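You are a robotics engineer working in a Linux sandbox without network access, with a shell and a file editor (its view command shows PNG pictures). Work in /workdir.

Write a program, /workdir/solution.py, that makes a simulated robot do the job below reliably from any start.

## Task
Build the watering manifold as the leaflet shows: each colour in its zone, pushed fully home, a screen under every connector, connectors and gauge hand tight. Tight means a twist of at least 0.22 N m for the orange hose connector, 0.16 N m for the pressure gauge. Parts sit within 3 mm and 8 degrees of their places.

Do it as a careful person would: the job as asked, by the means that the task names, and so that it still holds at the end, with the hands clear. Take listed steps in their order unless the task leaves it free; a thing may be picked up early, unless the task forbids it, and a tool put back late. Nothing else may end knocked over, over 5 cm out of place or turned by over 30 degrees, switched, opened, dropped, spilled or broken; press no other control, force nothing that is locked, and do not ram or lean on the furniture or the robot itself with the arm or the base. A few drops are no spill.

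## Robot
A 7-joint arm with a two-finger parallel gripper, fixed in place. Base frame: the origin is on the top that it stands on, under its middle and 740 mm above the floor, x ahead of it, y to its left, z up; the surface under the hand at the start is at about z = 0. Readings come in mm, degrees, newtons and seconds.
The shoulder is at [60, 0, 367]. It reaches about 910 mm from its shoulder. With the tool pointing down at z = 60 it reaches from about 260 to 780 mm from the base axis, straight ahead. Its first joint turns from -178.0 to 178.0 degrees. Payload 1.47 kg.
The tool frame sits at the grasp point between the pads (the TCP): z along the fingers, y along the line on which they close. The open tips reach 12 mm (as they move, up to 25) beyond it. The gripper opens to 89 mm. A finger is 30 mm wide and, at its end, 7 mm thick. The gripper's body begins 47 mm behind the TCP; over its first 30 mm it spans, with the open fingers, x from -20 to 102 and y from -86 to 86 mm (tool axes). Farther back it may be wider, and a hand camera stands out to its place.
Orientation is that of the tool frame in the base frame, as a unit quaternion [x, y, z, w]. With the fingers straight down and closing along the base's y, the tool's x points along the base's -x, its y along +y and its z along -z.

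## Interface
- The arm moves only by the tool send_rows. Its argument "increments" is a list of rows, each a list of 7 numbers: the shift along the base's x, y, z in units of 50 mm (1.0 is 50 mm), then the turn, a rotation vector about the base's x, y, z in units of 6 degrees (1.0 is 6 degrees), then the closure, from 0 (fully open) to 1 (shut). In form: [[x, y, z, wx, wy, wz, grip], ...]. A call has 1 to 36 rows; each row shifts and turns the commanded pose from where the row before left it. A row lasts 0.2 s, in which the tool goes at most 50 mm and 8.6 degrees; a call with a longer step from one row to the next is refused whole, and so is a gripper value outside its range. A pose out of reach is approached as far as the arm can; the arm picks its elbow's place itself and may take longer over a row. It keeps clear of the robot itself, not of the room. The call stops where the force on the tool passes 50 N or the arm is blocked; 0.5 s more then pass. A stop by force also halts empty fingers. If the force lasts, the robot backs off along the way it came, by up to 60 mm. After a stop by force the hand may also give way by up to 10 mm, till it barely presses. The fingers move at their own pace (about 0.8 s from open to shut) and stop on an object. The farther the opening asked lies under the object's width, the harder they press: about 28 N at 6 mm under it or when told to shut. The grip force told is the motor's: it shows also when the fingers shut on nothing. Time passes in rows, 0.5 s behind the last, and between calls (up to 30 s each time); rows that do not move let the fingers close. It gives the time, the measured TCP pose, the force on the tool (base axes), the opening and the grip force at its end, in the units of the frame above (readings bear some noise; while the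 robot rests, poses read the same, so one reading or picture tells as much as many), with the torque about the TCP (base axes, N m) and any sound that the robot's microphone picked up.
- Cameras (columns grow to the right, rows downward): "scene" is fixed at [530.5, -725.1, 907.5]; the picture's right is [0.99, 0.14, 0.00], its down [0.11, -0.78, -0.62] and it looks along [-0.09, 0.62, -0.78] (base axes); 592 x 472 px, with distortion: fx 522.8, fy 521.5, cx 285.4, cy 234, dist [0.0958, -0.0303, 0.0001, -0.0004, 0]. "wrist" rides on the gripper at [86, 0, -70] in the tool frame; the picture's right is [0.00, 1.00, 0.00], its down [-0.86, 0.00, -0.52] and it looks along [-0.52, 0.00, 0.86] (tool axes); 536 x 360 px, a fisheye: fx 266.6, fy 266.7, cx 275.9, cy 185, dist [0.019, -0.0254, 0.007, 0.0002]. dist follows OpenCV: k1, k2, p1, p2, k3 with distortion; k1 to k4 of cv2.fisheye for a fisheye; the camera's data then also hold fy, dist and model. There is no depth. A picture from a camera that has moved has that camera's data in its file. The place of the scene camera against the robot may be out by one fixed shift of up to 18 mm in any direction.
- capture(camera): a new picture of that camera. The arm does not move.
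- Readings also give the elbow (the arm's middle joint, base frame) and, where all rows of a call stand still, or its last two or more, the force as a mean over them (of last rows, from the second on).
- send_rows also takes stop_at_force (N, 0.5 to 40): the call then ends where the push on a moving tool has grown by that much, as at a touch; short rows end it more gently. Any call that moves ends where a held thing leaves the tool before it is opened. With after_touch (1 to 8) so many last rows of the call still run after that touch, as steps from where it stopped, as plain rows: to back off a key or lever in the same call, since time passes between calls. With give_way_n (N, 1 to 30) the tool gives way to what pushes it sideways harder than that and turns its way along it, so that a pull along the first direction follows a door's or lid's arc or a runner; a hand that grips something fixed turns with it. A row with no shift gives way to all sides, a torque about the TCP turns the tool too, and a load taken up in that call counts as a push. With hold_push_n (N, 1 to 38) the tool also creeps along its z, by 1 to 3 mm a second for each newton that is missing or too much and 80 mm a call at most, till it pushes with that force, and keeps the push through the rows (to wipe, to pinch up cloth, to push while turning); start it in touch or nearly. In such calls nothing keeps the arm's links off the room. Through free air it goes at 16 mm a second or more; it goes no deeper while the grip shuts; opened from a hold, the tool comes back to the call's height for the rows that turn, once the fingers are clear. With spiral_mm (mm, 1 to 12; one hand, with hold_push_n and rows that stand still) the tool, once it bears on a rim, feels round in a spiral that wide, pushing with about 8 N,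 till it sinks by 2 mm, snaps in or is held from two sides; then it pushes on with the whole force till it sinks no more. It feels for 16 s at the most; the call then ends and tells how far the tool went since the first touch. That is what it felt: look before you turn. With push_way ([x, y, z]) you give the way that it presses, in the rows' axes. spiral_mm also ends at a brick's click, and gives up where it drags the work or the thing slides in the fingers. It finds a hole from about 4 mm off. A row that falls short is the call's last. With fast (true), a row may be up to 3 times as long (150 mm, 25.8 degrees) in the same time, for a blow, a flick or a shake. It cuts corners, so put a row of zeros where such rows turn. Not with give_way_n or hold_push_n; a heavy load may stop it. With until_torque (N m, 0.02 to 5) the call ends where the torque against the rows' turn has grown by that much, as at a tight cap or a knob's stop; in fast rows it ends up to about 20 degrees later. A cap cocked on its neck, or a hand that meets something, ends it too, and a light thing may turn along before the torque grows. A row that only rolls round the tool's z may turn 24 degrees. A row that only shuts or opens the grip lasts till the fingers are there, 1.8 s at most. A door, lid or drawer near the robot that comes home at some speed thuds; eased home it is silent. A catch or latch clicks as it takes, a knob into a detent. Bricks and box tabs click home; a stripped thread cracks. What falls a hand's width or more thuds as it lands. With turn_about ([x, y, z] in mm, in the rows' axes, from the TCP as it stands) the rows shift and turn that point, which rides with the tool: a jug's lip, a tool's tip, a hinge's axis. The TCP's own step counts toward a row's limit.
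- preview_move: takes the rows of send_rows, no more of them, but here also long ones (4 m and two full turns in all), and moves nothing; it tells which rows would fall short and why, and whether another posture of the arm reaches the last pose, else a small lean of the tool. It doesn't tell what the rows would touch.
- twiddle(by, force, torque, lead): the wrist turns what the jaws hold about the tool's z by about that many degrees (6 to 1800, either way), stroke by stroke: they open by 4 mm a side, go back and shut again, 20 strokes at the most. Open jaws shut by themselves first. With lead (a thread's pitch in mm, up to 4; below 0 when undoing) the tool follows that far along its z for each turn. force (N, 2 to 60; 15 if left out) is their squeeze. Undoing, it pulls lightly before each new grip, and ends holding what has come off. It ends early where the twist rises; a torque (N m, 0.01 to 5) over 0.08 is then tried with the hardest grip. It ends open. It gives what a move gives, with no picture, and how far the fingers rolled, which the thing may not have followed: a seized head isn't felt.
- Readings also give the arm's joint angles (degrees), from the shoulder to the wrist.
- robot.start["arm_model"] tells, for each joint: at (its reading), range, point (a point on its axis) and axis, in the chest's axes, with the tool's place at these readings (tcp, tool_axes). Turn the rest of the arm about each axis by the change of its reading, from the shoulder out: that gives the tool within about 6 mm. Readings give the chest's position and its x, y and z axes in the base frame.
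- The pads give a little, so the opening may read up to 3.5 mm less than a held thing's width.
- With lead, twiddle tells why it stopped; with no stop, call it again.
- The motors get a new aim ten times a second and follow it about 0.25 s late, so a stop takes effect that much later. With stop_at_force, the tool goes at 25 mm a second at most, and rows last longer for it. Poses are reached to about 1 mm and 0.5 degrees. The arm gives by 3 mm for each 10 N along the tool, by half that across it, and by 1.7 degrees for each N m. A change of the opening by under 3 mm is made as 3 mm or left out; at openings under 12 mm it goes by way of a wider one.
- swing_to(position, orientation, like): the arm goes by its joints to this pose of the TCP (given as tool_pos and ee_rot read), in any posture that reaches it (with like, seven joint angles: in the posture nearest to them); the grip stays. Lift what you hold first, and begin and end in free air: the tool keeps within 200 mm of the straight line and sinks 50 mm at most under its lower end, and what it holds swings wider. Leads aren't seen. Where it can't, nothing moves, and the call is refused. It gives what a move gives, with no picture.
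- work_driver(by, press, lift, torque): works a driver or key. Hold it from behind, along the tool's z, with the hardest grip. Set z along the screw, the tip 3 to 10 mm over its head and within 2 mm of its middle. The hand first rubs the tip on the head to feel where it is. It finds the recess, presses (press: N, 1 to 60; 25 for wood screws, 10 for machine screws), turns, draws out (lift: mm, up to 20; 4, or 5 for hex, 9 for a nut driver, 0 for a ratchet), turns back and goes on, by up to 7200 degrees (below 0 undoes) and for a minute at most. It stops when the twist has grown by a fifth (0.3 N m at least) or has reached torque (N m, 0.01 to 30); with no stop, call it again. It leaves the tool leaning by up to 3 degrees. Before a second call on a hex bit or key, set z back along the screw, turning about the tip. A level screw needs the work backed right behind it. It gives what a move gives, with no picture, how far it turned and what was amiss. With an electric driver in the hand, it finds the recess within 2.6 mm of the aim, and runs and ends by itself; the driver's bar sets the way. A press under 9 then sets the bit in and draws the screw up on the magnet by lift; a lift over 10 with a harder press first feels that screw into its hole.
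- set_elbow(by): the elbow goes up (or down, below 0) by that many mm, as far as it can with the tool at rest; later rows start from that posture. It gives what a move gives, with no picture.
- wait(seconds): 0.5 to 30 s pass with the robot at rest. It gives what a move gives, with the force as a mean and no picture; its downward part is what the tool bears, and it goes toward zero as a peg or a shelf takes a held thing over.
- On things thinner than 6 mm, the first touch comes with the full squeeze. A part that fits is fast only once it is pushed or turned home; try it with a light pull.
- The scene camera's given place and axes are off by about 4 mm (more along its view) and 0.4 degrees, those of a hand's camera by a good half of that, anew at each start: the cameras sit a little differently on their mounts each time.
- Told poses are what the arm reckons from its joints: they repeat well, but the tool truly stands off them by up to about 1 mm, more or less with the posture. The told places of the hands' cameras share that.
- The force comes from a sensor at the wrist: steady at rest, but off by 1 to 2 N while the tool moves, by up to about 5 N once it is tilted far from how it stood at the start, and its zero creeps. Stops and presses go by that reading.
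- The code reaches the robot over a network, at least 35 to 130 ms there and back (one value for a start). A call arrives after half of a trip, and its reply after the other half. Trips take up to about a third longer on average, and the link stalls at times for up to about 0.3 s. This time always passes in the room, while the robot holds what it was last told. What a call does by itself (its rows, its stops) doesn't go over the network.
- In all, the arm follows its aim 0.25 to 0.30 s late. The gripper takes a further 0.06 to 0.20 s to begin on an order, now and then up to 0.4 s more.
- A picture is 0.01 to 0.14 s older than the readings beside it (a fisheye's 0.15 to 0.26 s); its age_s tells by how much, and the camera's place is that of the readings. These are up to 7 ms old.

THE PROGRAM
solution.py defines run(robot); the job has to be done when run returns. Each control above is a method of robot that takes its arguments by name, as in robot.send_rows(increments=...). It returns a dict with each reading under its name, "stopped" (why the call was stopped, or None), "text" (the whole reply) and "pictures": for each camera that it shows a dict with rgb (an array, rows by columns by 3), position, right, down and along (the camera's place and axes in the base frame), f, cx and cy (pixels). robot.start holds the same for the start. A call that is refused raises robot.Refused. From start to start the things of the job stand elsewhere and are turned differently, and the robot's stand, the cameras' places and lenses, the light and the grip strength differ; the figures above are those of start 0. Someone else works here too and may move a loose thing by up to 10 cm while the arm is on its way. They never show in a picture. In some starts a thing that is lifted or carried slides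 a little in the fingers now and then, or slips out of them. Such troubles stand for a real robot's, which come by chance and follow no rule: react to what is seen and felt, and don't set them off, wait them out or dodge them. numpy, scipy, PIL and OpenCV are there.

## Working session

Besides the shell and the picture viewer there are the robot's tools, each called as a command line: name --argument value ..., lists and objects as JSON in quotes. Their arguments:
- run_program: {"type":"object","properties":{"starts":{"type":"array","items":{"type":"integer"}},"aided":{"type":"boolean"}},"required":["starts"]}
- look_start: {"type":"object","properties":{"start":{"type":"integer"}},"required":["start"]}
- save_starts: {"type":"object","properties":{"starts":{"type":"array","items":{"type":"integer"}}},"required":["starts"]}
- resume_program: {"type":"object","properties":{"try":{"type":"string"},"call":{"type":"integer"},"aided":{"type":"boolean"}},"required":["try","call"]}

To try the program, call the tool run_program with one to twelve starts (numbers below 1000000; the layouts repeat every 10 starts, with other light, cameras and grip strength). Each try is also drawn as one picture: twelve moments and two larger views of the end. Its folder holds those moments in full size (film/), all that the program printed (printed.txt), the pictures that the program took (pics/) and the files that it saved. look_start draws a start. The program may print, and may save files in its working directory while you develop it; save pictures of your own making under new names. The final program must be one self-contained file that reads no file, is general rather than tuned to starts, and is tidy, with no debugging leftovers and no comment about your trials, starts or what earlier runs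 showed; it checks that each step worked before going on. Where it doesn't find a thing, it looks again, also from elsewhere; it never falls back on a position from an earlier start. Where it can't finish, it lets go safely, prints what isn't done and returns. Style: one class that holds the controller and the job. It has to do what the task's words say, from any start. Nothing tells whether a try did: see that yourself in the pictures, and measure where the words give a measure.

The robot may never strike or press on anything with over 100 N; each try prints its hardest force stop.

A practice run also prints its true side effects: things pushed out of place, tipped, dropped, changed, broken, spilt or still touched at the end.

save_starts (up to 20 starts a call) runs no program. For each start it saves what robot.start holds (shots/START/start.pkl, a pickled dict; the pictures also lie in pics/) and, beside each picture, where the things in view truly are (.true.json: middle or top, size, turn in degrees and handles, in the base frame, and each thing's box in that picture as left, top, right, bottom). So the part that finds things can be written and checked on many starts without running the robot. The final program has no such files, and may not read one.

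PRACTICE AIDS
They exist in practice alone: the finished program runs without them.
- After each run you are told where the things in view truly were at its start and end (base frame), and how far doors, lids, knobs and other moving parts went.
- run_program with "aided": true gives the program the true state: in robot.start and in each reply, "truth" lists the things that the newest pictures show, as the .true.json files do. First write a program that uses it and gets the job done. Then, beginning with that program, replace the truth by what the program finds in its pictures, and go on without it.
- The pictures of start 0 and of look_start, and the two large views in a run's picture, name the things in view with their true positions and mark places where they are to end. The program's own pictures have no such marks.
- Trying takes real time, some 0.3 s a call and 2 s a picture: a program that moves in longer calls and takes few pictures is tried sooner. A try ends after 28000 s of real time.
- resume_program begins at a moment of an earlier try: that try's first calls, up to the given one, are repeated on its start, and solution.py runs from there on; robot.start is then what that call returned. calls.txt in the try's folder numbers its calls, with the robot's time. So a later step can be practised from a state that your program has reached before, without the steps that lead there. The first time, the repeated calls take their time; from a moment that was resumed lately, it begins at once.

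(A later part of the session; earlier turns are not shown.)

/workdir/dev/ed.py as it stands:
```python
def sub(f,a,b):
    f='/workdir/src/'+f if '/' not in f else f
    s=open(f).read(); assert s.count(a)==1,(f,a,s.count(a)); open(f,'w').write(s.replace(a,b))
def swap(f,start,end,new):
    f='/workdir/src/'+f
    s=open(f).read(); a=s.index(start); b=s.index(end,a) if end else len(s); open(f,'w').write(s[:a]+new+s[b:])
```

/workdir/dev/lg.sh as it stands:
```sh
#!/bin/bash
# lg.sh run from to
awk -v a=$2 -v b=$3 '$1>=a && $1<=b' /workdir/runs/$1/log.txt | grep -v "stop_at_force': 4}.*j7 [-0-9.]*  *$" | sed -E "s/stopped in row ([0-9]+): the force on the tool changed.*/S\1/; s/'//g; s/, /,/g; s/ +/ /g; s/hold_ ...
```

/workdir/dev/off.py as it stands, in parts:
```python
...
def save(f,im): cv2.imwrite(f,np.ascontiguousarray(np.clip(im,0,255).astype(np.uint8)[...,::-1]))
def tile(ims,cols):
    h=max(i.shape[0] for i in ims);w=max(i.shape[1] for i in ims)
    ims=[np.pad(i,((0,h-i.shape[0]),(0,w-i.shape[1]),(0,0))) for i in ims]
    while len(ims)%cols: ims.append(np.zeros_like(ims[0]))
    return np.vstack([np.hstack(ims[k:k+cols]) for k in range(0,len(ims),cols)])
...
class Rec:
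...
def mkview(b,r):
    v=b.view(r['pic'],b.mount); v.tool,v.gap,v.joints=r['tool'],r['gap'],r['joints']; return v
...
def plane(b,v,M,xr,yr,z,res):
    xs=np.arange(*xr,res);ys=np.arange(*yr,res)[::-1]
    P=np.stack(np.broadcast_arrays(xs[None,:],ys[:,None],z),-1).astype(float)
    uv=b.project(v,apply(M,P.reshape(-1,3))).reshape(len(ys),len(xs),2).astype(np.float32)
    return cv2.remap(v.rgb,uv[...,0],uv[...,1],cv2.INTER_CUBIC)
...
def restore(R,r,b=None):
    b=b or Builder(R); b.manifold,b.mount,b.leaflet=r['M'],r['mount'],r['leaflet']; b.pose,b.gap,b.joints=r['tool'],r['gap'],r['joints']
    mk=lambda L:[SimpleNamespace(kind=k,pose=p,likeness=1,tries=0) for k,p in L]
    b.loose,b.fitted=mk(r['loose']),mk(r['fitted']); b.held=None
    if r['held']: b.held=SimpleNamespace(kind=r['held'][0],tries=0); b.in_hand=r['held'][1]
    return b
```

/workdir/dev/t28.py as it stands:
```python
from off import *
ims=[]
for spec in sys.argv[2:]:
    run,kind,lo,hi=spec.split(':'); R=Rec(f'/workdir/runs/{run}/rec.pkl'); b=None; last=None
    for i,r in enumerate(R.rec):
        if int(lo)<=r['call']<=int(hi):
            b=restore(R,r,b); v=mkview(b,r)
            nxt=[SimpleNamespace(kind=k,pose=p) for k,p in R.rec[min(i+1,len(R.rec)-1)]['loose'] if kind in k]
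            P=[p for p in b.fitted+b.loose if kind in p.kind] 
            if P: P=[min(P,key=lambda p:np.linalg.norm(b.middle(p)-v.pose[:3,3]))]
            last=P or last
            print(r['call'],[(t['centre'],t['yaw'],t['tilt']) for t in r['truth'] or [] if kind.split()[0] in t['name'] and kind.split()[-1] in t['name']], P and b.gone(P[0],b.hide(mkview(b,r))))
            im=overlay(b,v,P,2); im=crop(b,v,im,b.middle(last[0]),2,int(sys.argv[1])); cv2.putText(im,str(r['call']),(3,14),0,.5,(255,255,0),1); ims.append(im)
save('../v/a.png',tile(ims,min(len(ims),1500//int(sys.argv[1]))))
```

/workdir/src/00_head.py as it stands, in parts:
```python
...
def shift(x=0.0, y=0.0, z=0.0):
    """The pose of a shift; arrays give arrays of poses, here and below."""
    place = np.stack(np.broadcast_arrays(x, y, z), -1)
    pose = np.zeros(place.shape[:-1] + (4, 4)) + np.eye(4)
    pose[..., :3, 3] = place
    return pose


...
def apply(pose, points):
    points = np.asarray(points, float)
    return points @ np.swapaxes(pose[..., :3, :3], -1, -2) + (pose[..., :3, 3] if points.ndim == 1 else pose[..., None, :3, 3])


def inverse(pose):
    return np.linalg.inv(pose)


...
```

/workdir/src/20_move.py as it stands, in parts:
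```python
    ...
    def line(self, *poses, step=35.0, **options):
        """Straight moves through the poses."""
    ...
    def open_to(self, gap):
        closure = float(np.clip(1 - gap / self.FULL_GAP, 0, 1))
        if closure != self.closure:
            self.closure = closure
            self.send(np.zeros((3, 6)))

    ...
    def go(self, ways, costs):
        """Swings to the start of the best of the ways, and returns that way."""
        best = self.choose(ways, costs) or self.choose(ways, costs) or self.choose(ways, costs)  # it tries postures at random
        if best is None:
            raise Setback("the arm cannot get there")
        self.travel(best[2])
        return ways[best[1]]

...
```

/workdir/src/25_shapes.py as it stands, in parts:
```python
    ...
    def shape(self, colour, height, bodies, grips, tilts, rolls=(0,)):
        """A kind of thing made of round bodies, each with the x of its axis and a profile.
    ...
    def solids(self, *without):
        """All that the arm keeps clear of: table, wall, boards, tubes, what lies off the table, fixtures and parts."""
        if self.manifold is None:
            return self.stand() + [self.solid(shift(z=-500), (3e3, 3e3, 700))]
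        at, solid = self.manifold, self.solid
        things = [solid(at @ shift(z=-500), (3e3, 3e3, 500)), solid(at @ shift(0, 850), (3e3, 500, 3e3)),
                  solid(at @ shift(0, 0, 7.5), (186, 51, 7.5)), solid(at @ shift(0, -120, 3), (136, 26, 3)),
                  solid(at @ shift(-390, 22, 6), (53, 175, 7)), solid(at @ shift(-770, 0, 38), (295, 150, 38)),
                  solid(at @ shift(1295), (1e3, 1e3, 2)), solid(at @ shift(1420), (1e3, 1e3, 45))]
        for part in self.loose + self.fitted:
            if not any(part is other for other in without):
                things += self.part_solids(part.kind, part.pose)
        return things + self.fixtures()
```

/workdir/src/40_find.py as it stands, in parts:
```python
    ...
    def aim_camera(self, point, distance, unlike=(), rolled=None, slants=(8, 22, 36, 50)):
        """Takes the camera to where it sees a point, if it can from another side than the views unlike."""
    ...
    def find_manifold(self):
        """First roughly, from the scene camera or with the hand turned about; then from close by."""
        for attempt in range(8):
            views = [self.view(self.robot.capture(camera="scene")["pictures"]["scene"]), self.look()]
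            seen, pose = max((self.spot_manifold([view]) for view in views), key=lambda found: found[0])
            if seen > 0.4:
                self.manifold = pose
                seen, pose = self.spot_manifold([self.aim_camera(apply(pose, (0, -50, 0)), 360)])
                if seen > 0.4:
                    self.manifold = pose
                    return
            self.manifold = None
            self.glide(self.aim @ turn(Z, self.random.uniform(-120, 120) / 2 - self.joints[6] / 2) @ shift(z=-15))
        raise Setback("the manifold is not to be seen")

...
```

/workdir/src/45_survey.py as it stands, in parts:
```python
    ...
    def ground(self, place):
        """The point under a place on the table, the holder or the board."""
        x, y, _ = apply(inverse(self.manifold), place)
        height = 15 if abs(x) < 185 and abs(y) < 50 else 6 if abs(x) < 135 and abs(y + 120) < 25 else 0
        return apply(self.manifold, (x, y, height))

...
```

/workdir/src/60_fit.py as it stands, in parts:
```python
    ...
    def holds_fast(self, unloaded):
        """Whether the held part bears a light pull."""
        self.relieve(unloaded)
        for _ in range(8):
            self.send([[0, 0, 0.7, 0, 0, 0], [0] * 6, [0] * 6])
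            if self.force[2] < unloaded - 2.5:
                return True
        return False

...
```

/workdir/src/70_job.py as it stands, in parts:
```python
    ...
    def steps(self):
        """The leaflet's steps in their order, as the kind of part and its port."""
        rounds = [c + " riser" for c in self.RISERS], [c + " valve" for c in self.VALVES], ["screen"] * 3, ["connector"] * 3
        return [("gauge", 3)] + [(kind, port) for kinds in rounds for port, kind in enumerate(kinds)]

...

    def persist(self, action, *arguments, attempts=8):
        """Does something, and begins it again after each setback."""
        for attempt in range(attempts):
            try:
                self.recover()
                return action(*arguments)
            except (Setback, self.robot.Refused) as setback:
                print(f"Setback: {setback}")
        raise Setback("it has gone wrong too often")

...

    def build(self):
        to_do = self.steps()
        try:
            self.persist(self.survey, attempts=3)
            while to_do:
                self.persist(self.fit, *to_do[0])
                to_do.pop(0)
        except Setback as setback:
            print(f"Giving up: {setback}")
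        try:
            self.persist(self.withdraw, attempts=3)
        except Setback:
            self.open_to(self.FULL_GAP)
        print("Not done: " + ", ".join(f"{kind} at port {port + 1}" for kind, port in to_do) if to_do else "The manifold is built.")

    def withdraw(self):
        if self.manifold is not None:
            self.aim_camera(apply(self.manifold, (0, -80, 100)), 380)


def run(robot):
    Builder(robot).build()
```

```bash
cd /workdir; dev/lg.sh 050_start12 490 512 130 | sed 's/ 0\. 0\. 0\. *//' ; for r in runs/050*; do grep -B1 " snap" $r/log.txt | grep " : " | sed -E 's/.*F \[([^]]*)\].*/\1/' | awk '{printf "%s(%.0f) ", $3, sqrt($1*$1+$2*$2)}'; echo; done
```

```text
 490 846.6 : [-0.5 -0.1 -1.5] [581.3,63.3,190.1] F [-0.8 -0.7 11.8] Tz 0.0
 491 847.9 : [-0.5 -0. -0.8] [581.4,63.8,190.0] F [-1. -0.9 13.7] Tz -0.01
 492 849.1 : [-0.5 -0.2 -0.8] [581.0,63.5,189.8] F [-0.2 -0.9 13.2] Tz -0.01
 493 850.3 : [-0.3 -0.1 -0.8] [580.9,63.3,189.8] F [-0.6 -0.8 15. ] Tz 0.0
 494 851.6 : [-0.3 -0. -0.8] [581.1,63.2,189.6] F [-0.8 -1. 16.4] Tz 0.0
 495 852.8 : [-0.4 -0. -0.8] [581.1,63.2,189.6] F [-1.1 -0.9 16.2] Tz 0.0
 496 854.1 : [-0.4 0. -0.8] [580.6,63.1,189.3] F [-0.6 -0.7 17.2] Tz 0.0
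 497 855.3 : [-0.2 0.1 -0.8] [580.7,63.4,189.2] F [-0.8 -1.1 18.9] Tz 0.0
 498 856.6 : [-0.2 -0.1 -0.8] [580.8,63.2,189.2] F [-1.3 -0.9 19.5] Tz -0.01
 499 857.9 : [-0.3 0. -0.8] [581.0,63.0,188.9] F [-1.7 -1. 20.7] Tz 0.0
 500 859.1 : [-0.5 0.1 -0.8] [580.5,63.4,188.9] F [-0.7 -1.5 20.4] Tz 0.01
 501 860.4 : [-0.1 -0.2 -0.8] [580.6,63.1,188.8] F [-1.3 -1. 21.9] Tz 0.01
 502 861.6 : [-0.2 0. -0.8] [580.6,63.2,188.5] F [-1.9 -0.9 23.4] Tz 0.01
 503 862.9 : [-0.3 0. -0.8] [580.3,63.6,188.3] F [-1.5 -1.1 24.9] Tz 0.0
 504 864.1 : [-0.2 -0.2 -0.8] [580.3,63.4,188.2] F [-1.4 -0.8 25.1] Tz 0.0
 505 865.4 : [-0.1 -0.1 -0.8] [580.4,63.1,188.1] F [-1.7 -0.7 26.6] Tz 0.0
 506 865.4 {} [579.6,62.3,184.9] F [-1.3,-0.8,3.0] T [0.11,0.04,0.01] gap 0.0 j7 4.8 snap stopped in row 3: the force on the tool 
 506 866.6 : [-0.2 0.1 -0.8] [579.6,62.3,184.9] F [-1.3 -0.8 3. ] Tz 0.01
 507 867.8 : [ 0.2 0.4 -1.5] [580.9,62.7,184.8] F [-2.5 -1.7 5.2] Tz 0.02
 508 869.1 : [-0.5 0.1 -1.5] [581.0,62.6,184.8] F [-3.2 -0.9 6.7] Tz 0.0
 509 870.4 : [-0.6 0.2 -1.5] [580.9,62.6,184.7] F [-2.8 -2.1 9.5] Tz 0.01
 510 871.6 : [-0.5 0.1 -1.5] [580.8,62.7,184.8] F [-1.3 -1.7 10.3] Tz 0.02
 511 872.8 : [-0.3 0.1 -1.5] [580.9,62.6,184.7] F [-3.5 -1.8 14. ] Tz 0.03
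 512 874.1 : [-0.6 0.1 -0.8] [580.9,62.6,184.7] F [-3.2 -1.9 14. ] Tz 0.02
17.9(2) 29.1(1) 19.7(2) 20.4(0) 17.2(1) 19.6(0) 
18.1(3) 21.5(2) 16.6(1) 26.6(2) 19.3(1) 27.4(3) 
28.8(2) 22.3(0) 17.2(1) 25.8(2) 26.7(4) 25.6(3) 
27.7(3) 24.1(2) 22.5(2) 22.8(3) 16.7(1) 17.5(2) 
17.9(1) 17.7(3) 23.8(3) 14.7(1) 18.6(6) 22.5(4) 
```

```bash
cd /workdir; dev/lg.sh 050_start12 755 800 170 | grep -v " : " | head -40; dev/lg.sh 050_start15 478 506 190| grep -v " : "; dev/lg.sh 050_start16 296 330 170| grep -v " : "; dev/lg.sh 050_start18 432 452 170| grep -v " : "
```

```text
 756 1266.9 {sf: 3} [355.2,334.0,57.6] F [0.4,-0.3,0.1] T [0.05,0.05,-0.02] gap 17.2 j7 27.2 
 757 1269.7 {sf: 2} [355.5,334.1,45.0] F [0.1,-0.4,0.5] T [0.05,0.03,-0.01] gap 17.2 j7 26.9 S15
 757 1273.4 let_go 
 759 1276.1 examine connector
 766 1284.4 -> connector M[-214.2 -9.3 20.1] tilt 0 err [-0.4 0.7 0.7] truetilt 0 yaw 149.0
 766 1284.4 plan_grasp connector 
 766 1284.4 -> lean 0 b0 s3 w34+16 room 4.2 q [ 4. 47. 4. 89. -4. 44. -9.]
 766 1284.4 grasp connector 
 775 1296.5 {sf: 4} [674.3,72.2,36.0] F [0.8,-0.4,0.3] T [0.07,0.04,-0.01] gap 50.8 j7 -8.3 S7
 775 1298.6 !! Setback: the fingers met something on their way to the connector
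 776 1300.0 fit connector 0
 776 1300.0 bring connector 0
 776 1300.0 examine connector
 784 1311.3 -> connector M[-214.2 -9. 20.1] tilt 0 err [-0.4 0.5 0.7] truetilt 0 yaw 149.0
 784 1311.3 plan_grasp connector 
 784 1311.3 -> lean 0 b0 s3 w34+16 room 1.8 q [10. 47. -4. 89. 4. 44. 25.]
 784 1311.3 grasp connector 
 791 1319.4 {sf: 4} [675.4,72.5,36.0] F [0.7,-0.4,1.0] T [0.03,0.07,0.01] gap 50.8 j7 24.8 S8
 791 1321.6 !! Setback: the fingers met something on their way to the connector
 792 1323.0 fit connector 0
 792 1323.0 bring connector 0
 792 1323.0 examine connector
 799 1332.3 -> connector M[ 1.2 -233.1 20.1] tilt 0 err [0.1 0.5 0.7] truetilt 0 yaw 144.0
 799 1332.3 plan_grasp connector 
 799 1332.3 -> lean 0 b0 s3 w34+16 room 5.6 q [ 42. 29. -5. 122. 5. 29. 93.]
 799 1332.3 grasp connector 
 482 782.1 -> blue valve M[97.2 86.7 15.6] tilt 90 err [-0.5 -0.8 0.5] truetilt 90 yaw 168.0
 482 782.1 plan_grasp blue valve 
 482 782.1 -> lean 14 b75 s24 w38+16 room 6.7 q [ 11. 13. -8. 147. -28. 27. 131.]
 482 782.1 grasp blue valve 
 494 802.0 -> gap 38.4
 494 802.0 carry 0
 496 807.3 has_slid
 498 808.4 -> False blue valve M[-46.9 1.9 191.5] tilt 0 err [-0.3 1. 3.3] truetilt 2 yaw 73.0
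 500 810.7 {sf: 3} [544.1,81.6,160.5] F [-0.2,1.1,1.5] T [0.26,0.11,-0.03] gap 38.1 j7 -30.5 S4
 501 812.1 {hp: 9,spiral_mm: 4} [543.9,83.1,154.3] F [-0.4,1.1,4.4] T [0.27,0.15,-0.08] gap 38.1 j7 -30.2 stopped in row 3: it sank and bears again,or is held from two sides; 
 502 815.7 !! Setback: the blue valve does not go into its place
 503 816.9 set_down
 503 816.9 carry 
 506 821.1 {sf: 3} [310.3,362.1,50.7] F [0.0,-0.1,-0.4] T [0.06,0.04,0.0] gap 38.1 j7 -128.0 
 297 495.7 {sf: 3} [419.6,112.6,165.5] F [-0.2,-0.1,0.4] T [0.0,-0.02,0.0] gap 0.0 j7 137.1 S12
 297 498.6 -> 0.16
 298 499.6 -> 0.16
 298 499.6 fit red valve 0
 298 499.6 bring red valve 0
 298 499.6 examine red valve
 308 514.0 -> red valve M[287.7 175.6 15.8] tilt 90 err [-1.1 0.2 -1.2] truetilt 90 yaw -176.0
 308 514.0 plan_grasp red valve 
 308 514.0 -> None
 308 514.0 plan_grasp red valve 
 308 514.0 -> None
 308 514.0 shift_aside red valve
 308 514.0 !! Setback: there is no way to take the red valve
 308 514.0 fit red valve 0
 308 514.0 bring red valve 0
 308 514.0 examine red valve
 317 529.5 -> red valve M[287.5 175.6 15.9] tilt 90 err [-0.9 0.3 -1.1] truetilt 90 yaw -176.0
 317 529.5 plan_grasp red valve 
 317 529.5 -> None
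 317 529.5 plan_grasp red valve 
 317 529.5 -> None
 317 529.5 shift_aside red valve
 317 529.5 grasp red valve 
 330 557.2 -> gap 38.8
 444 760.2 -> gap 33.5
 444 760.2 carry 0
 444 760.2 !! Setback: the arm cannot get there
 444 760.2 set_down
 444 760.2 carry 
 450 767.7 {sf: 3} [408.7,228.4,52.2] F [-0.1,1.8,0.7] T [-0.27,-0.01,0.0] gap 33.5 j7 -110.0 
 451 769.8 {sf: 2} [408.4,227.9,39.3] F [-0.3,1.7,1.7] T [-0.28,-0.02,0.0] gap 33.5 j7 -109.4 S14
 451 773.1 let_go 
```

```bash
cd /workdir/dev; export OMP_NUM_THREADS=1 OPENBLAS_NUM_THREADS=1; python3 t28.py 370 "050_start12:connector:760:792" | cut -c1-150; ../dev/lg.sh 050_start12 940 985 170 | grep -v " : " | grep -v "sf: 5" | head -30
```

```text
763 [([352.0, 333.0, 18.0], -22.0, 0), ([675.0, 72.0, 18.0], 149.0, 0), ([459.0, 296.0, 18.0], 144.0, 0)] False
766 [([352.0, 333.0, 18.0], -22.0, 0), ([675.0, 72.0, 18.0], 149.0, 0), ([459.0, 296.0, 18.0], 144.0, 0)] False
773 [([352.0, 333.0, 18.0], -22.0, 0), ([675.0, 72.0, 18.0], 149.0, 0), ([459.0, 296.0, 18.0], 144.0, 0)] False
780 [([352.0, 333.0, 18.0], -22.0, 0), ([675.0, 72.0, 18.0], 149.0, 0), ([459.0, 296.0, 18.0], 144.0, 0)] False
784 [([352.0, 333.0, 18.0], -22.0, 0), ([675.0, 72.0, 18.0], 149.0, 0), ([459.0, 296.0, 18.0], 144.0, 0)] False
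789 [([352.0, 333.0, 18.0], -22.0, 0), ([675.0, 72.0, 18.0], 149.0, 0), ([459.0, 296.0, 18.0], 144.0, 0)] False
 941 1586.2 feel 
 943 1587.3 {sf: 3} [581.0,64.0,215.0] F [0.5,-0.3,0.7] T [0.06,0.09,0.0] gap 0.0 j7 -81.6 S13
 943 1590.5 -> -0.3
 944 1591.5 -> -0.3
 944 1591.5 fit connector 1
 944 1591.5 bring connector 1
 944 1591.5 examine connector
 952 1601.1 -> connector M[-214.3 -8.9 20.1] tilt 0 err [-0.3 0.4 0.7] truetilt 0 yaw 149.0
 952 1601.1 plan_grasp connector 
 952 1601.1 -> lean 0 b0 s1 w34+10 room 0.9 q [ 23. 50. -20. 88. 21. 46. -36.]
 952 1601.1 grasp connector 
 961 1612.5 {sf: 4} [675.2,71.5,36.7] F [0.1,-0.5,0.7] T [0.09,0.02,0.0] gap 44.4 j7 -36.0 S7
 961 1614.4 !! Setback: the fingers met something on their way to the connector
 962 1615.9 fit connector 1
 962 1615.9 bring connector 1
 962 1615.9 examine connector
 969 1625.2 -> connector M[ 108.6 -270.5 20.1] tilt 0 err [-0.3 0.8 0.7] truetilt 0 yaw -22.0
 969 1625.2 plan_grasp connector 
 969 1625.2 -> lean 0 b0 s3 w34+16 room 5.6 q [ 45. 23. 4. 134. -4. 23. -119.]
 969 1625.2 grasp connector 
 980 1642.4 -> gap 34.4
 980 1642.4 carry 240
 982 1645.5 has_slid
 984 1646.6 -> False connector M[-40.1 -0.2 233.9] tilt 0 err [ 0.5 -0.5 0.6] truetilt 0 yaw -73.0
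```

View /workdir/v/a.png

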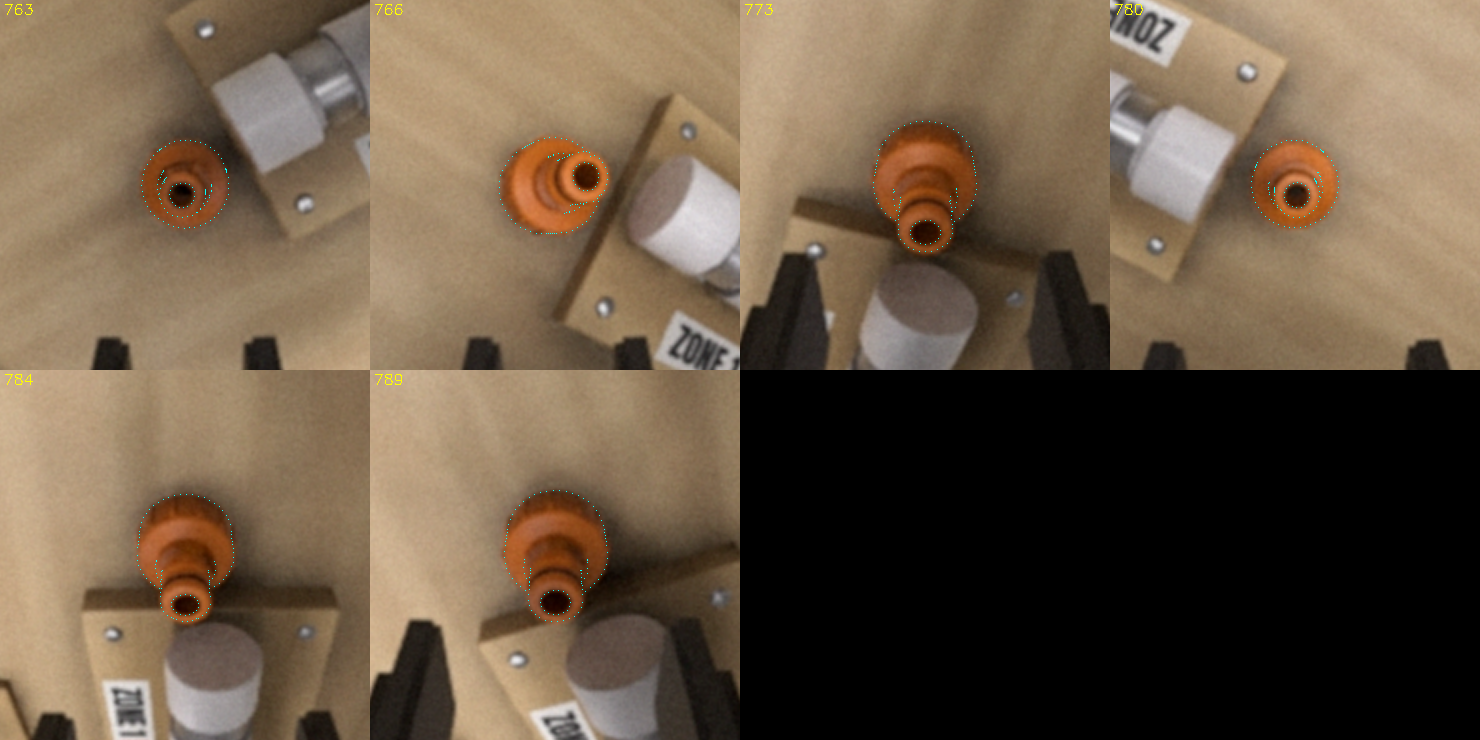

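```bash
cd /workdir/dev; export OMP_NUM_THREADS=1 OPENBLAS_NUM_THREADS=1; cat > t37.py <<'EOF'
from off import *
R=Rec('/workdir/runs/050_start12/rec.pkl'); b=None; ims=[]
def show(r,xr,yr,z):
    global b
    b=restore(R,r,b); v=mkview(b,r); im=plane(b,v,b.manifold,xr,yr,z,0.3)
    for x in range(xr[0],xr[1],10):
        for y in range(yr[0],yr[1],10):
            cv2.circle(im,(int((x-xr[0])/0.3),im.shape[0]-1-int((y-yr[0])/0.3)),2 if x%50==0 and y%50==0 else 1,(255,0,0) if x%50==0 or y%50==0 else (0,0,255),-1)
    ims.append(im)
def nearest(x,y):
    return min([r for r in R.rec if r['M'] is not None and r['call']>45 and not r['held']],key=lambda r:np.linalg.norm(apply(inverse(r['M']),r['pic']['position'])-(x,y,200)))
show([r for r in R.rec if r['call']==780][0],(-230,-140),(-70,70),15)
show(nearest(190,0),(140,230),(-70,70),15)
show(nearest(-140,-120),(-180,-90),(-190,-50),6)
show(nearest(140,-120),(90,180),(-190,-50),6)
save('../v/a.png',tile(ims,4))
EOF
python3 t37.py
```

```text
(no output)
```

View /workdir/v/a.png

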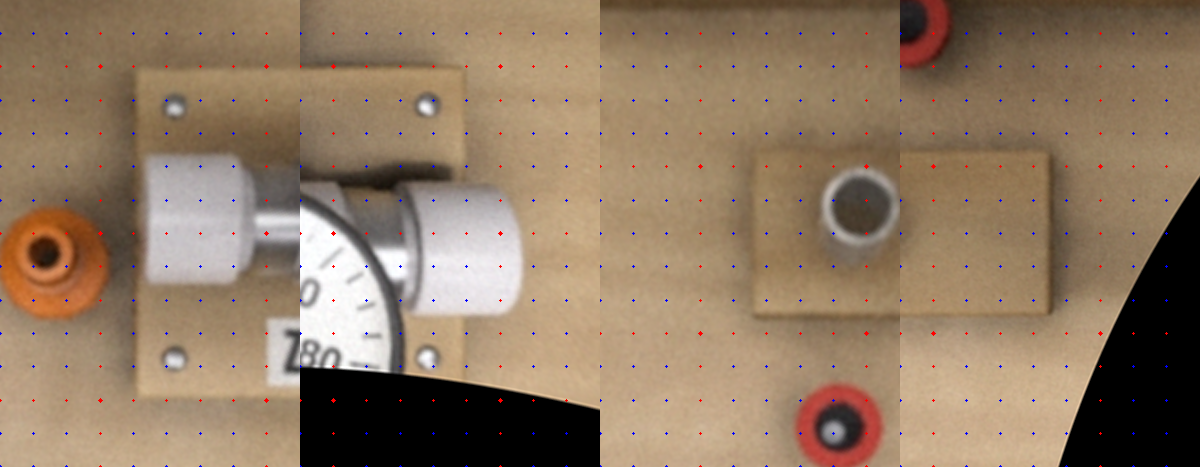

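```bash
cd /workdir/dev; python3 - <<'EOF'
from ed import *
sub('25_shapes.py','(186, 51, 7.5)','(191, 51, 7.5)')
sub('45_survey.py','abs(x) < 185 and','abs(x) < 190 and')
swap('70_job.py','    def build(self):','def run(robot):','''    def withdraw(self):
        """Takes the empty hand away from the work."""
        if self.manifold is not None:
            self.aim_camera(apply(self.manifold, (0, -80, 100)), 380)

    def leave(self):
        """Where no good place can be reached: lowers what is held till it rests on something, and lets go."""
        if self.held is not None:
            self.width, self.held, rise = self.gap, None, self.aim
            self.line(shift(z=-self.pose[2, 3]) @ self.aim, step=3, stop_at_force=3)
            self.open_to(self.width + 10)
            self.line(rise, step=10, stop_at_force=8)

    def build(self):
        """Does the whole job, and tells how it went."""
        to_do = self.steps()
        try:
            self.persist(self.survey, attempts=4)
            while to_do:
                self.persist(self.fit, *to_do[0])
                to_do.pop(0)
        except Exception as trouble:
            print(f"Giving up: {trouble}")
        try:
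            self.persist(self.withdraw, attempts=4)
        except Setback:
            self.leave()
        left = ", ".join(f"{kind} at port {port + 1}" for kind, port in to_do)
        print(f"Not done: {left}" if left else "The manifold is built.")


''')
sub('70_job.py','attempts=8','attempts=12')
sub('70_job.py','for attempt in range(attempts)','for _ in range(attempts)')
sub('40_find.py','for attempt in range(8)','for _ in range(8)')
EOF
cd ..; python3 -c "import black" 2>&1; python3 -c "import autopep8" 2>&1;  python3 -c "import yapf" 2>&1; python3 -c "import pyflakes" 2>&1; cat src/*.py | awk 'length>120' | wc -l; cat src/*.py | awk 'length>130' | wc -l; cat src/*.py > /tmp/all.py; python3 - <<'EOF'
import ast,re
s=open('/tmp/all.py').read(); t=ast.parse(s)
for n in ast.walk(t):
    if isinstance(n,ast.FunctionDef):
        if len(re.findall(r'\b'+n.name+r'\b',s))<2: print('unused',n.name)
        names=[x for x in ast.walk(n) if isinstance(x,ast.Name)]
        st={x.id for x in names if isinstance(x.ctx,ast.Store)}|{a.arg for a in n.args.args}; ld={x.id for x in names if isinstance(x.ctx,ast.Load)}
        if st-ld-{'_','self'}: print(n.name,st-ld-{'_','self'})
        if not ast.get_docstring(n): print('nodoc',n.name,end='; ')
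attrs={x.attr for x in ast.walk(t) if isinstance(x,ast.Attribute) and isinstance(x.ctx,ast.Store)}-{x.attr for x in ast.walk(t) if isinstance(x,ast.Attribute) and isinstance(x.ctx,ast.Load)}
print('\nstored only',attrs)
EOF
```

```text
Traceback (most recent call last):
  File "<string>", line 1, in <module>
    import black
ModuleNotFoundError: No module named 'black'
Traceback (most recent call last):
  File "<string>", line 1, in <module>
    import autopep8
ModuleNotFoundError: No module named 'autopep8'
Traceback (most recent call last):
  File "<string>", line 1, in <module>
    import yapf
ModuleNotFoundError: No module named 'yapf'
Traceback (most recent call last):
  File "<string>", line 1, in <module>
    import pyflakes
ModuleNotFoundError: No module named 'pyflakes'
65
22
nodoc unit; nodoc turn; nodoc apply; nodoc inverse; nodoc angle; nodoc heading; nodoc wrap; unused run
nodoc run; unused __init__
nodoc __init__; nodoc open_to; nodoc swing; nodoc learn_shapes; nodoc lowest; nodoc part_solids; nodoc project; nodoc within; nodoc middle; nodoc forget; nodoc way_to_take; nodoc way_to_put; nodoc back_off; nodoc set_down; nodoc spare_roll; nodoc gaps; nodoc room; nodoc clear; nodoc misfit; nodoc pixels_of; nodoc free; nodoc depth; nodoc pixels_of; 
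stored only {'reply'}
```

```bash
cd /workdir/src; awk 'length>120 {print FILENAME":"FNR": "$0}' *.py | sed -E 's/: +/: /' | cut -c1-200
```

```text
00_head.py:47: return points @ np.swapaxes(pose[..., :3, :3], -1, -2) + (pose[..., :3, 3] if points.ndim == 1 else pose[..., None, :3, 3])
05_const.py:22: # How far each part goes into what is under it: when home, while in the fingers, and at the least before it is let go or turned.
05_const.py:24: "screen": SimpleNamespace(home=15.8, held=8, least=5), "connector": SimpleNamespace(home=12.7, held=10, least=3),
05_const.py:35: CHANNELS = np.array([[0.2, 0.2, 0.2], [1, -1, 0], [0.5, 0.5, -1]], np.float32).T  # lightness and two contrasts of colour
10_arm.py:44: Rotation.from_matrix(poses[:, :3, :3] @ tools[:, :3, :3].transpose(0, 2, 1)).as_rotvec()])
10_arm.py:61: return np.linalg.norm(elbow - shoulder) + np.linalg.norm(wrist - elbow) - np.hypot(np.hypot(x, y) - abs(aside), z - behind)
10_arm.py:107: rooms = [self.distance(apply(poses.reshape(-1, 4, 4), balls[groups == k, :3]), balls[groups == k, 3], solids, most)
10_arm.py:123: for far, radii, near in ((centres, body[:, 3], slice(0, 12)), (arm[:, 12:], self.ball_radius[12:], slice(0, 5))):
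10_arm.py:124: apart = np.linalg.norm(far[:, :, None] - arm[:, None, near], axis=3) - radii[:, None] - self.ball_radius[near]
20_move.py:127: best = self.choose(ways, costs) or self.choose(ways, costs) or self.choose(ways, costs)  # it tries postures at random
20_move.py:158: close_by = np.clip(ends[picks[0, :20] % 2] + self.random.normal(0, spread / 3, (20, 7)), self.low + 8, self.high - 8)
25_shapes.py:27: return SimpleNamespace(points=skin[:, :3], normals=skin[:, 3:6], areas=skin[:, 6], colours=skin[:, 7].astype(int),
25_shapes.py:28: colour=self.COLOURS.index(colour), height=height, profiles=profiles, cylinders=cylinders, grips=grips, tilts=tilts, rolls=rolls,
25_shapes.py:35: tube = [(0, 0, None), (10.7, 0, c), (13.2, 0, c), (13.2, length, c), (10.7, length, None), (0, length, None)]
25_shapes.py:41: shapes[c + " valve"] = self.shape(c, 18, [(0, body), (29.5, handle)], [(0, 19, 16.8), (25, 42, 19.4), (53, 66, 13)],
25_shapes.py:52: case = [(0, 0, None), (6.5, 0, None), (6.5, 11, None), (8, 11, None), (8, 22.2, c), (23.7, 22.2, c), (23.7, 38, c),
30_see.py:12: like = tint[::3, ::3][(np.linalg.norm(tint[::3, ::3, :2] - wood[:2], axis=2) < within) & (tint[::3, ::3, 2] > 4)]
30_see.py:18: plain = np.maximum(0.18 - strength, 0.16 - np.hypot(u - 0.04, v + 0.06)) / 0.05  # the table tints what stands on it
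30_see.py:19: black = np.maximum(np.minimum(plain, (-0.5 - light) / 0.15), np.minimum((-0.85 - light) / 0.15, (0.45 - strength) / 0.1))
30_see.py:46: return q[..., :2] * (t * np.polyval([*k, 1], t * t) / r)[..., None] * [lens["f"], lens["fy"]] + [lens["cx"], lens["cy"]]
30_see.py:52: return np.clip(pixels[..., 1] + 0.5, 0, height - 1).astype(int), np.clip(pixels[..., 0] + 0.5, 0, width - 1).astype(int)
30_see.py:100: poses = [moved(pose, apply(pose, shape.middle), self.random.normal(0, scale, (22, len(freedoms(pose)))) @ freedoms(pose))
30_see.py:118: return np.hypot(points[..., 0] - body.x, points[..., 1]) < np.interp(points[..., 2], *body.corners.T[::-1], -99, -99) + margin
30_see.py:129: before, after = (n[0] * (away * np.cos(around - toward) - r) + n[1] * (ez - s) > 0 for n in body.normals[k - 1:k + 1])
30_see.py:131: colours = np.where(before & after, min(colour, body.colours[k - 1]), np.where(after, colour, body.colours[k - 1]))
30_see.py:133: found.append(np.stack(np.broadcast_arrays(body.x + r * cos, r * sin, s, -sin, cos, 0, colours), 1)[keep])
30_see.py:140: found.append(np.stack(np.broadcast_arrays(body.x + r * cos, r * sin, s, -up * cos, -up * sin, out, colour), 1))
30_see.py:156: peaks = (slope[:, 1:-1] >= np.maximum(slope[:, :-2], slope[:, 2:])) * slope[:, 1:-1] * np.exp(-0.5 * (steps[3:-3] / reach) ** 2)
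30_see.py:192: """For each of some poses close to the first: the share of the thing's outline that runs along edges in the view."""
40_find.py:6: cameras = shift(*point) @ turn(Z, around) @ turn(Y, slant) @ turn(Z, roll - around) @ shift(z=distance) @ turn(X, 170)
40_find.py:16: self.go(tools[:, None], np.where((room > 25) & (self.spare_reach(tools) > 8), costs + np.maximum(0, 50 - room) / 15, np.inf))
40_find.py:29: marks += [(x + dx, self.LABEL_Y + dy, self.LABEL_Z, "wood", 0.5) for x in self.PORTS for dx in (-40, 40) for dy in (-6, 6)]
40_find.py:76: edges = [self.edges(view, apply(self.manifold, points), directions @ self.manifold[:3, :3].T, colours, reach, warmth)
40_find.py:87: marks = [(*apply(face, (side * x, 0, z)), "white", 1) for side in (-1, 1) for x in (204, 207) for z in range(5, 60, 6)]
40_find.py:89: marks += [mark for x in range(-200, 201, 20) for mark in ((*apply(face, (x, 0, 3)), "white", 1), (x, -3, 0, "wood", 1))]
45_survey.py:51: score = self.likeness(shape, pose, views) + np.mean([self.on_edges(shape, pose[None], view) for view in views])
45_survey.py:58: if angle(pose[:3, 2], propped[:3, 2]) > 7 or abs(apply(pose, shape.middle)[2] - apply(propped, shape.middle)[2]) > 4:
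45_survey.py:72: return all(self.distance(place[None, None], 0, self.part_solids(part.kind, part.pose))[0] > 0.5 * self.shapes[kind].radius
45_survey.py:80: places = [place for place in self.peaks(views, colours, level, 430, 2 * shape.radius, 15) if free(kind, place)]
45_survey.py:81: candidates += [self.identify(kind, place, self.best_views(place, views)) for place in places[:4 + self.wanted(kind)]]
45_survey.py:134: key=lambda part: abs(apply(inverse(self.manifold), self.middle(part))[1] - 30) + 200 * part.tries)
50_hold.py:30: apart = np.linalg.norm(tools[:, :3, 3] - miss[:3, 3], axis=1) / 30 + angle(tools[:, :3, 2], miss[:3, 2]) / 60
50_hold.py:42: return np.stack([tools @ shift(z=-60), tools @ shift(z=-25), tools, shift(z=15) @ tools, shift(z=45) @ tools], 1)
50_hold.py:61: onward = self.way_costs(self.way_to_put((seats[::3] @ holds[index, None]).reshape(-1, 4, 4)), width, width + 10, solids)
50_hold.py:72: options += [(c, k, a, width + spare) for c, k, a in zip(total, index[keep], about[keep]) if np.isfinite(c)]
50_hold.py:87: return SimpleNamespace(way=ways[k], posture=posture, in_hand=inverse(ways[k, 2]) @ poses[about[k] // 36],
50_hold.py:88: width=width, opening=openings[k], least=5 if part.kind == "screen" else width - 4.5)
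50_hold.py:107: if self.hand_room(way[:3], self.riding(plan.opening), self.solids(part)).min() < -1 or np.abs(change[:2, 3]).max() > 3:
50_hold.py:161: low, high = (self.distance(spots[:, None] + height * Z, 0, solids[1:], most) for height, most in ((10, 80), (130, 120)))
50_hold.py:173: seats.append(shift(*spot) @ turn(Z, np.arange(0, 360, 36) + roll / 10) @ self.rest(shape, tilt, 90) @ turn(Z, roll))
50_hold.py:191: s, azimuth, lean, roll, off, depth = self.random.uniform([0, 0, 0, 0, -13, -2], [shape.length, 360, 60, 360, 13, 16], (12000, 6)).T
50_hold.py:192: tips = shift(*apply(part.pose, s[:, None] * Z).T) @ turn(Z, azimuth) @ turn(Y, 180 - lean) @ turn(Z, roll) @ shift(off, 0, depth)
50_hold.py:194: tips = tips[(self.spare_reach(tools) > 2) & (self.hand_room(tools, np.array(self.HAND_BALLS, float), solids, 6.0) > 3)][:4000]
50_hold.py:196: for s in np.linspace(low, high, int((high - low) / 2) + 2) for a in np.radians(range(0, 360, 12))])
50_hold.py:205: skew = np.linalg.norm((outer[outer[:, 1] > high - 1].mean(0) - outer[outer[:, 1] < low + 1].mean(0))[::2]) / width
50_hold.py:207: found.append((tip @ shift(0, (low + high) / 2, -self.tip(width)), 2 * np.ceil(width / 2), 14 * slope + 8 * skew))
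50_hold.py:208: tools, widths, costs = (np.array(column) for column in zip(*found)) if found else (np.zeros((0, 4, 4)), *np.zeros((2, 0)))
50_hold.py:221: move_costs = np.where(room.min(1) > np.minimum(room[:, 0], 5) - 0.3, self.crowding(place + moves, solids) + far / 100 + lift / 25, np.inf)
50_hold.py:228: costs[index] += np.where(self.hand_room(ways[index, 3:], self.riding(width + 8), solids, 2.0).min(1) > 0.8, 0, np.inf)
60_fit.py:10: height = apply(inverse(self.manifold) @ stack[-1].pose, self.shapes[stack[-1].kind].length * Z)[2] if stack else self.RIM
60_fit.py:69: rise = self.shapes[self.stack(part.port)[-1].kind].length + self.stack(part.port)[-1].home[2, 3] - part.home[2, 3] - height + 25
60_fit.py:70: ways = np.stack([shift(z=rise) @ tools] + [tools @ turn(Z, a) for a in np.linspace(0, turning, 1 + int(abs(turning) + 19) // 20)], 1)
60_fit.py:184: lean = (self.refine(self.shapes[connector.kind], connector.home, views, 2 * np.eye(6)[:2]) - connector.home)[:3, 3]
60_fit.py:185: marks = [(x, y, level, colour, 1) for x in (26, 28, 30, 32) for y in (-2.5, 0, 2.5) for colour in ("black", "dark")]
70_job.py:5: rounds = [c + " riser" for c in self.RISERS], [c + " valve" for c in self.VALVES], ["screen"] * 3, ["connector"] * 3
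```

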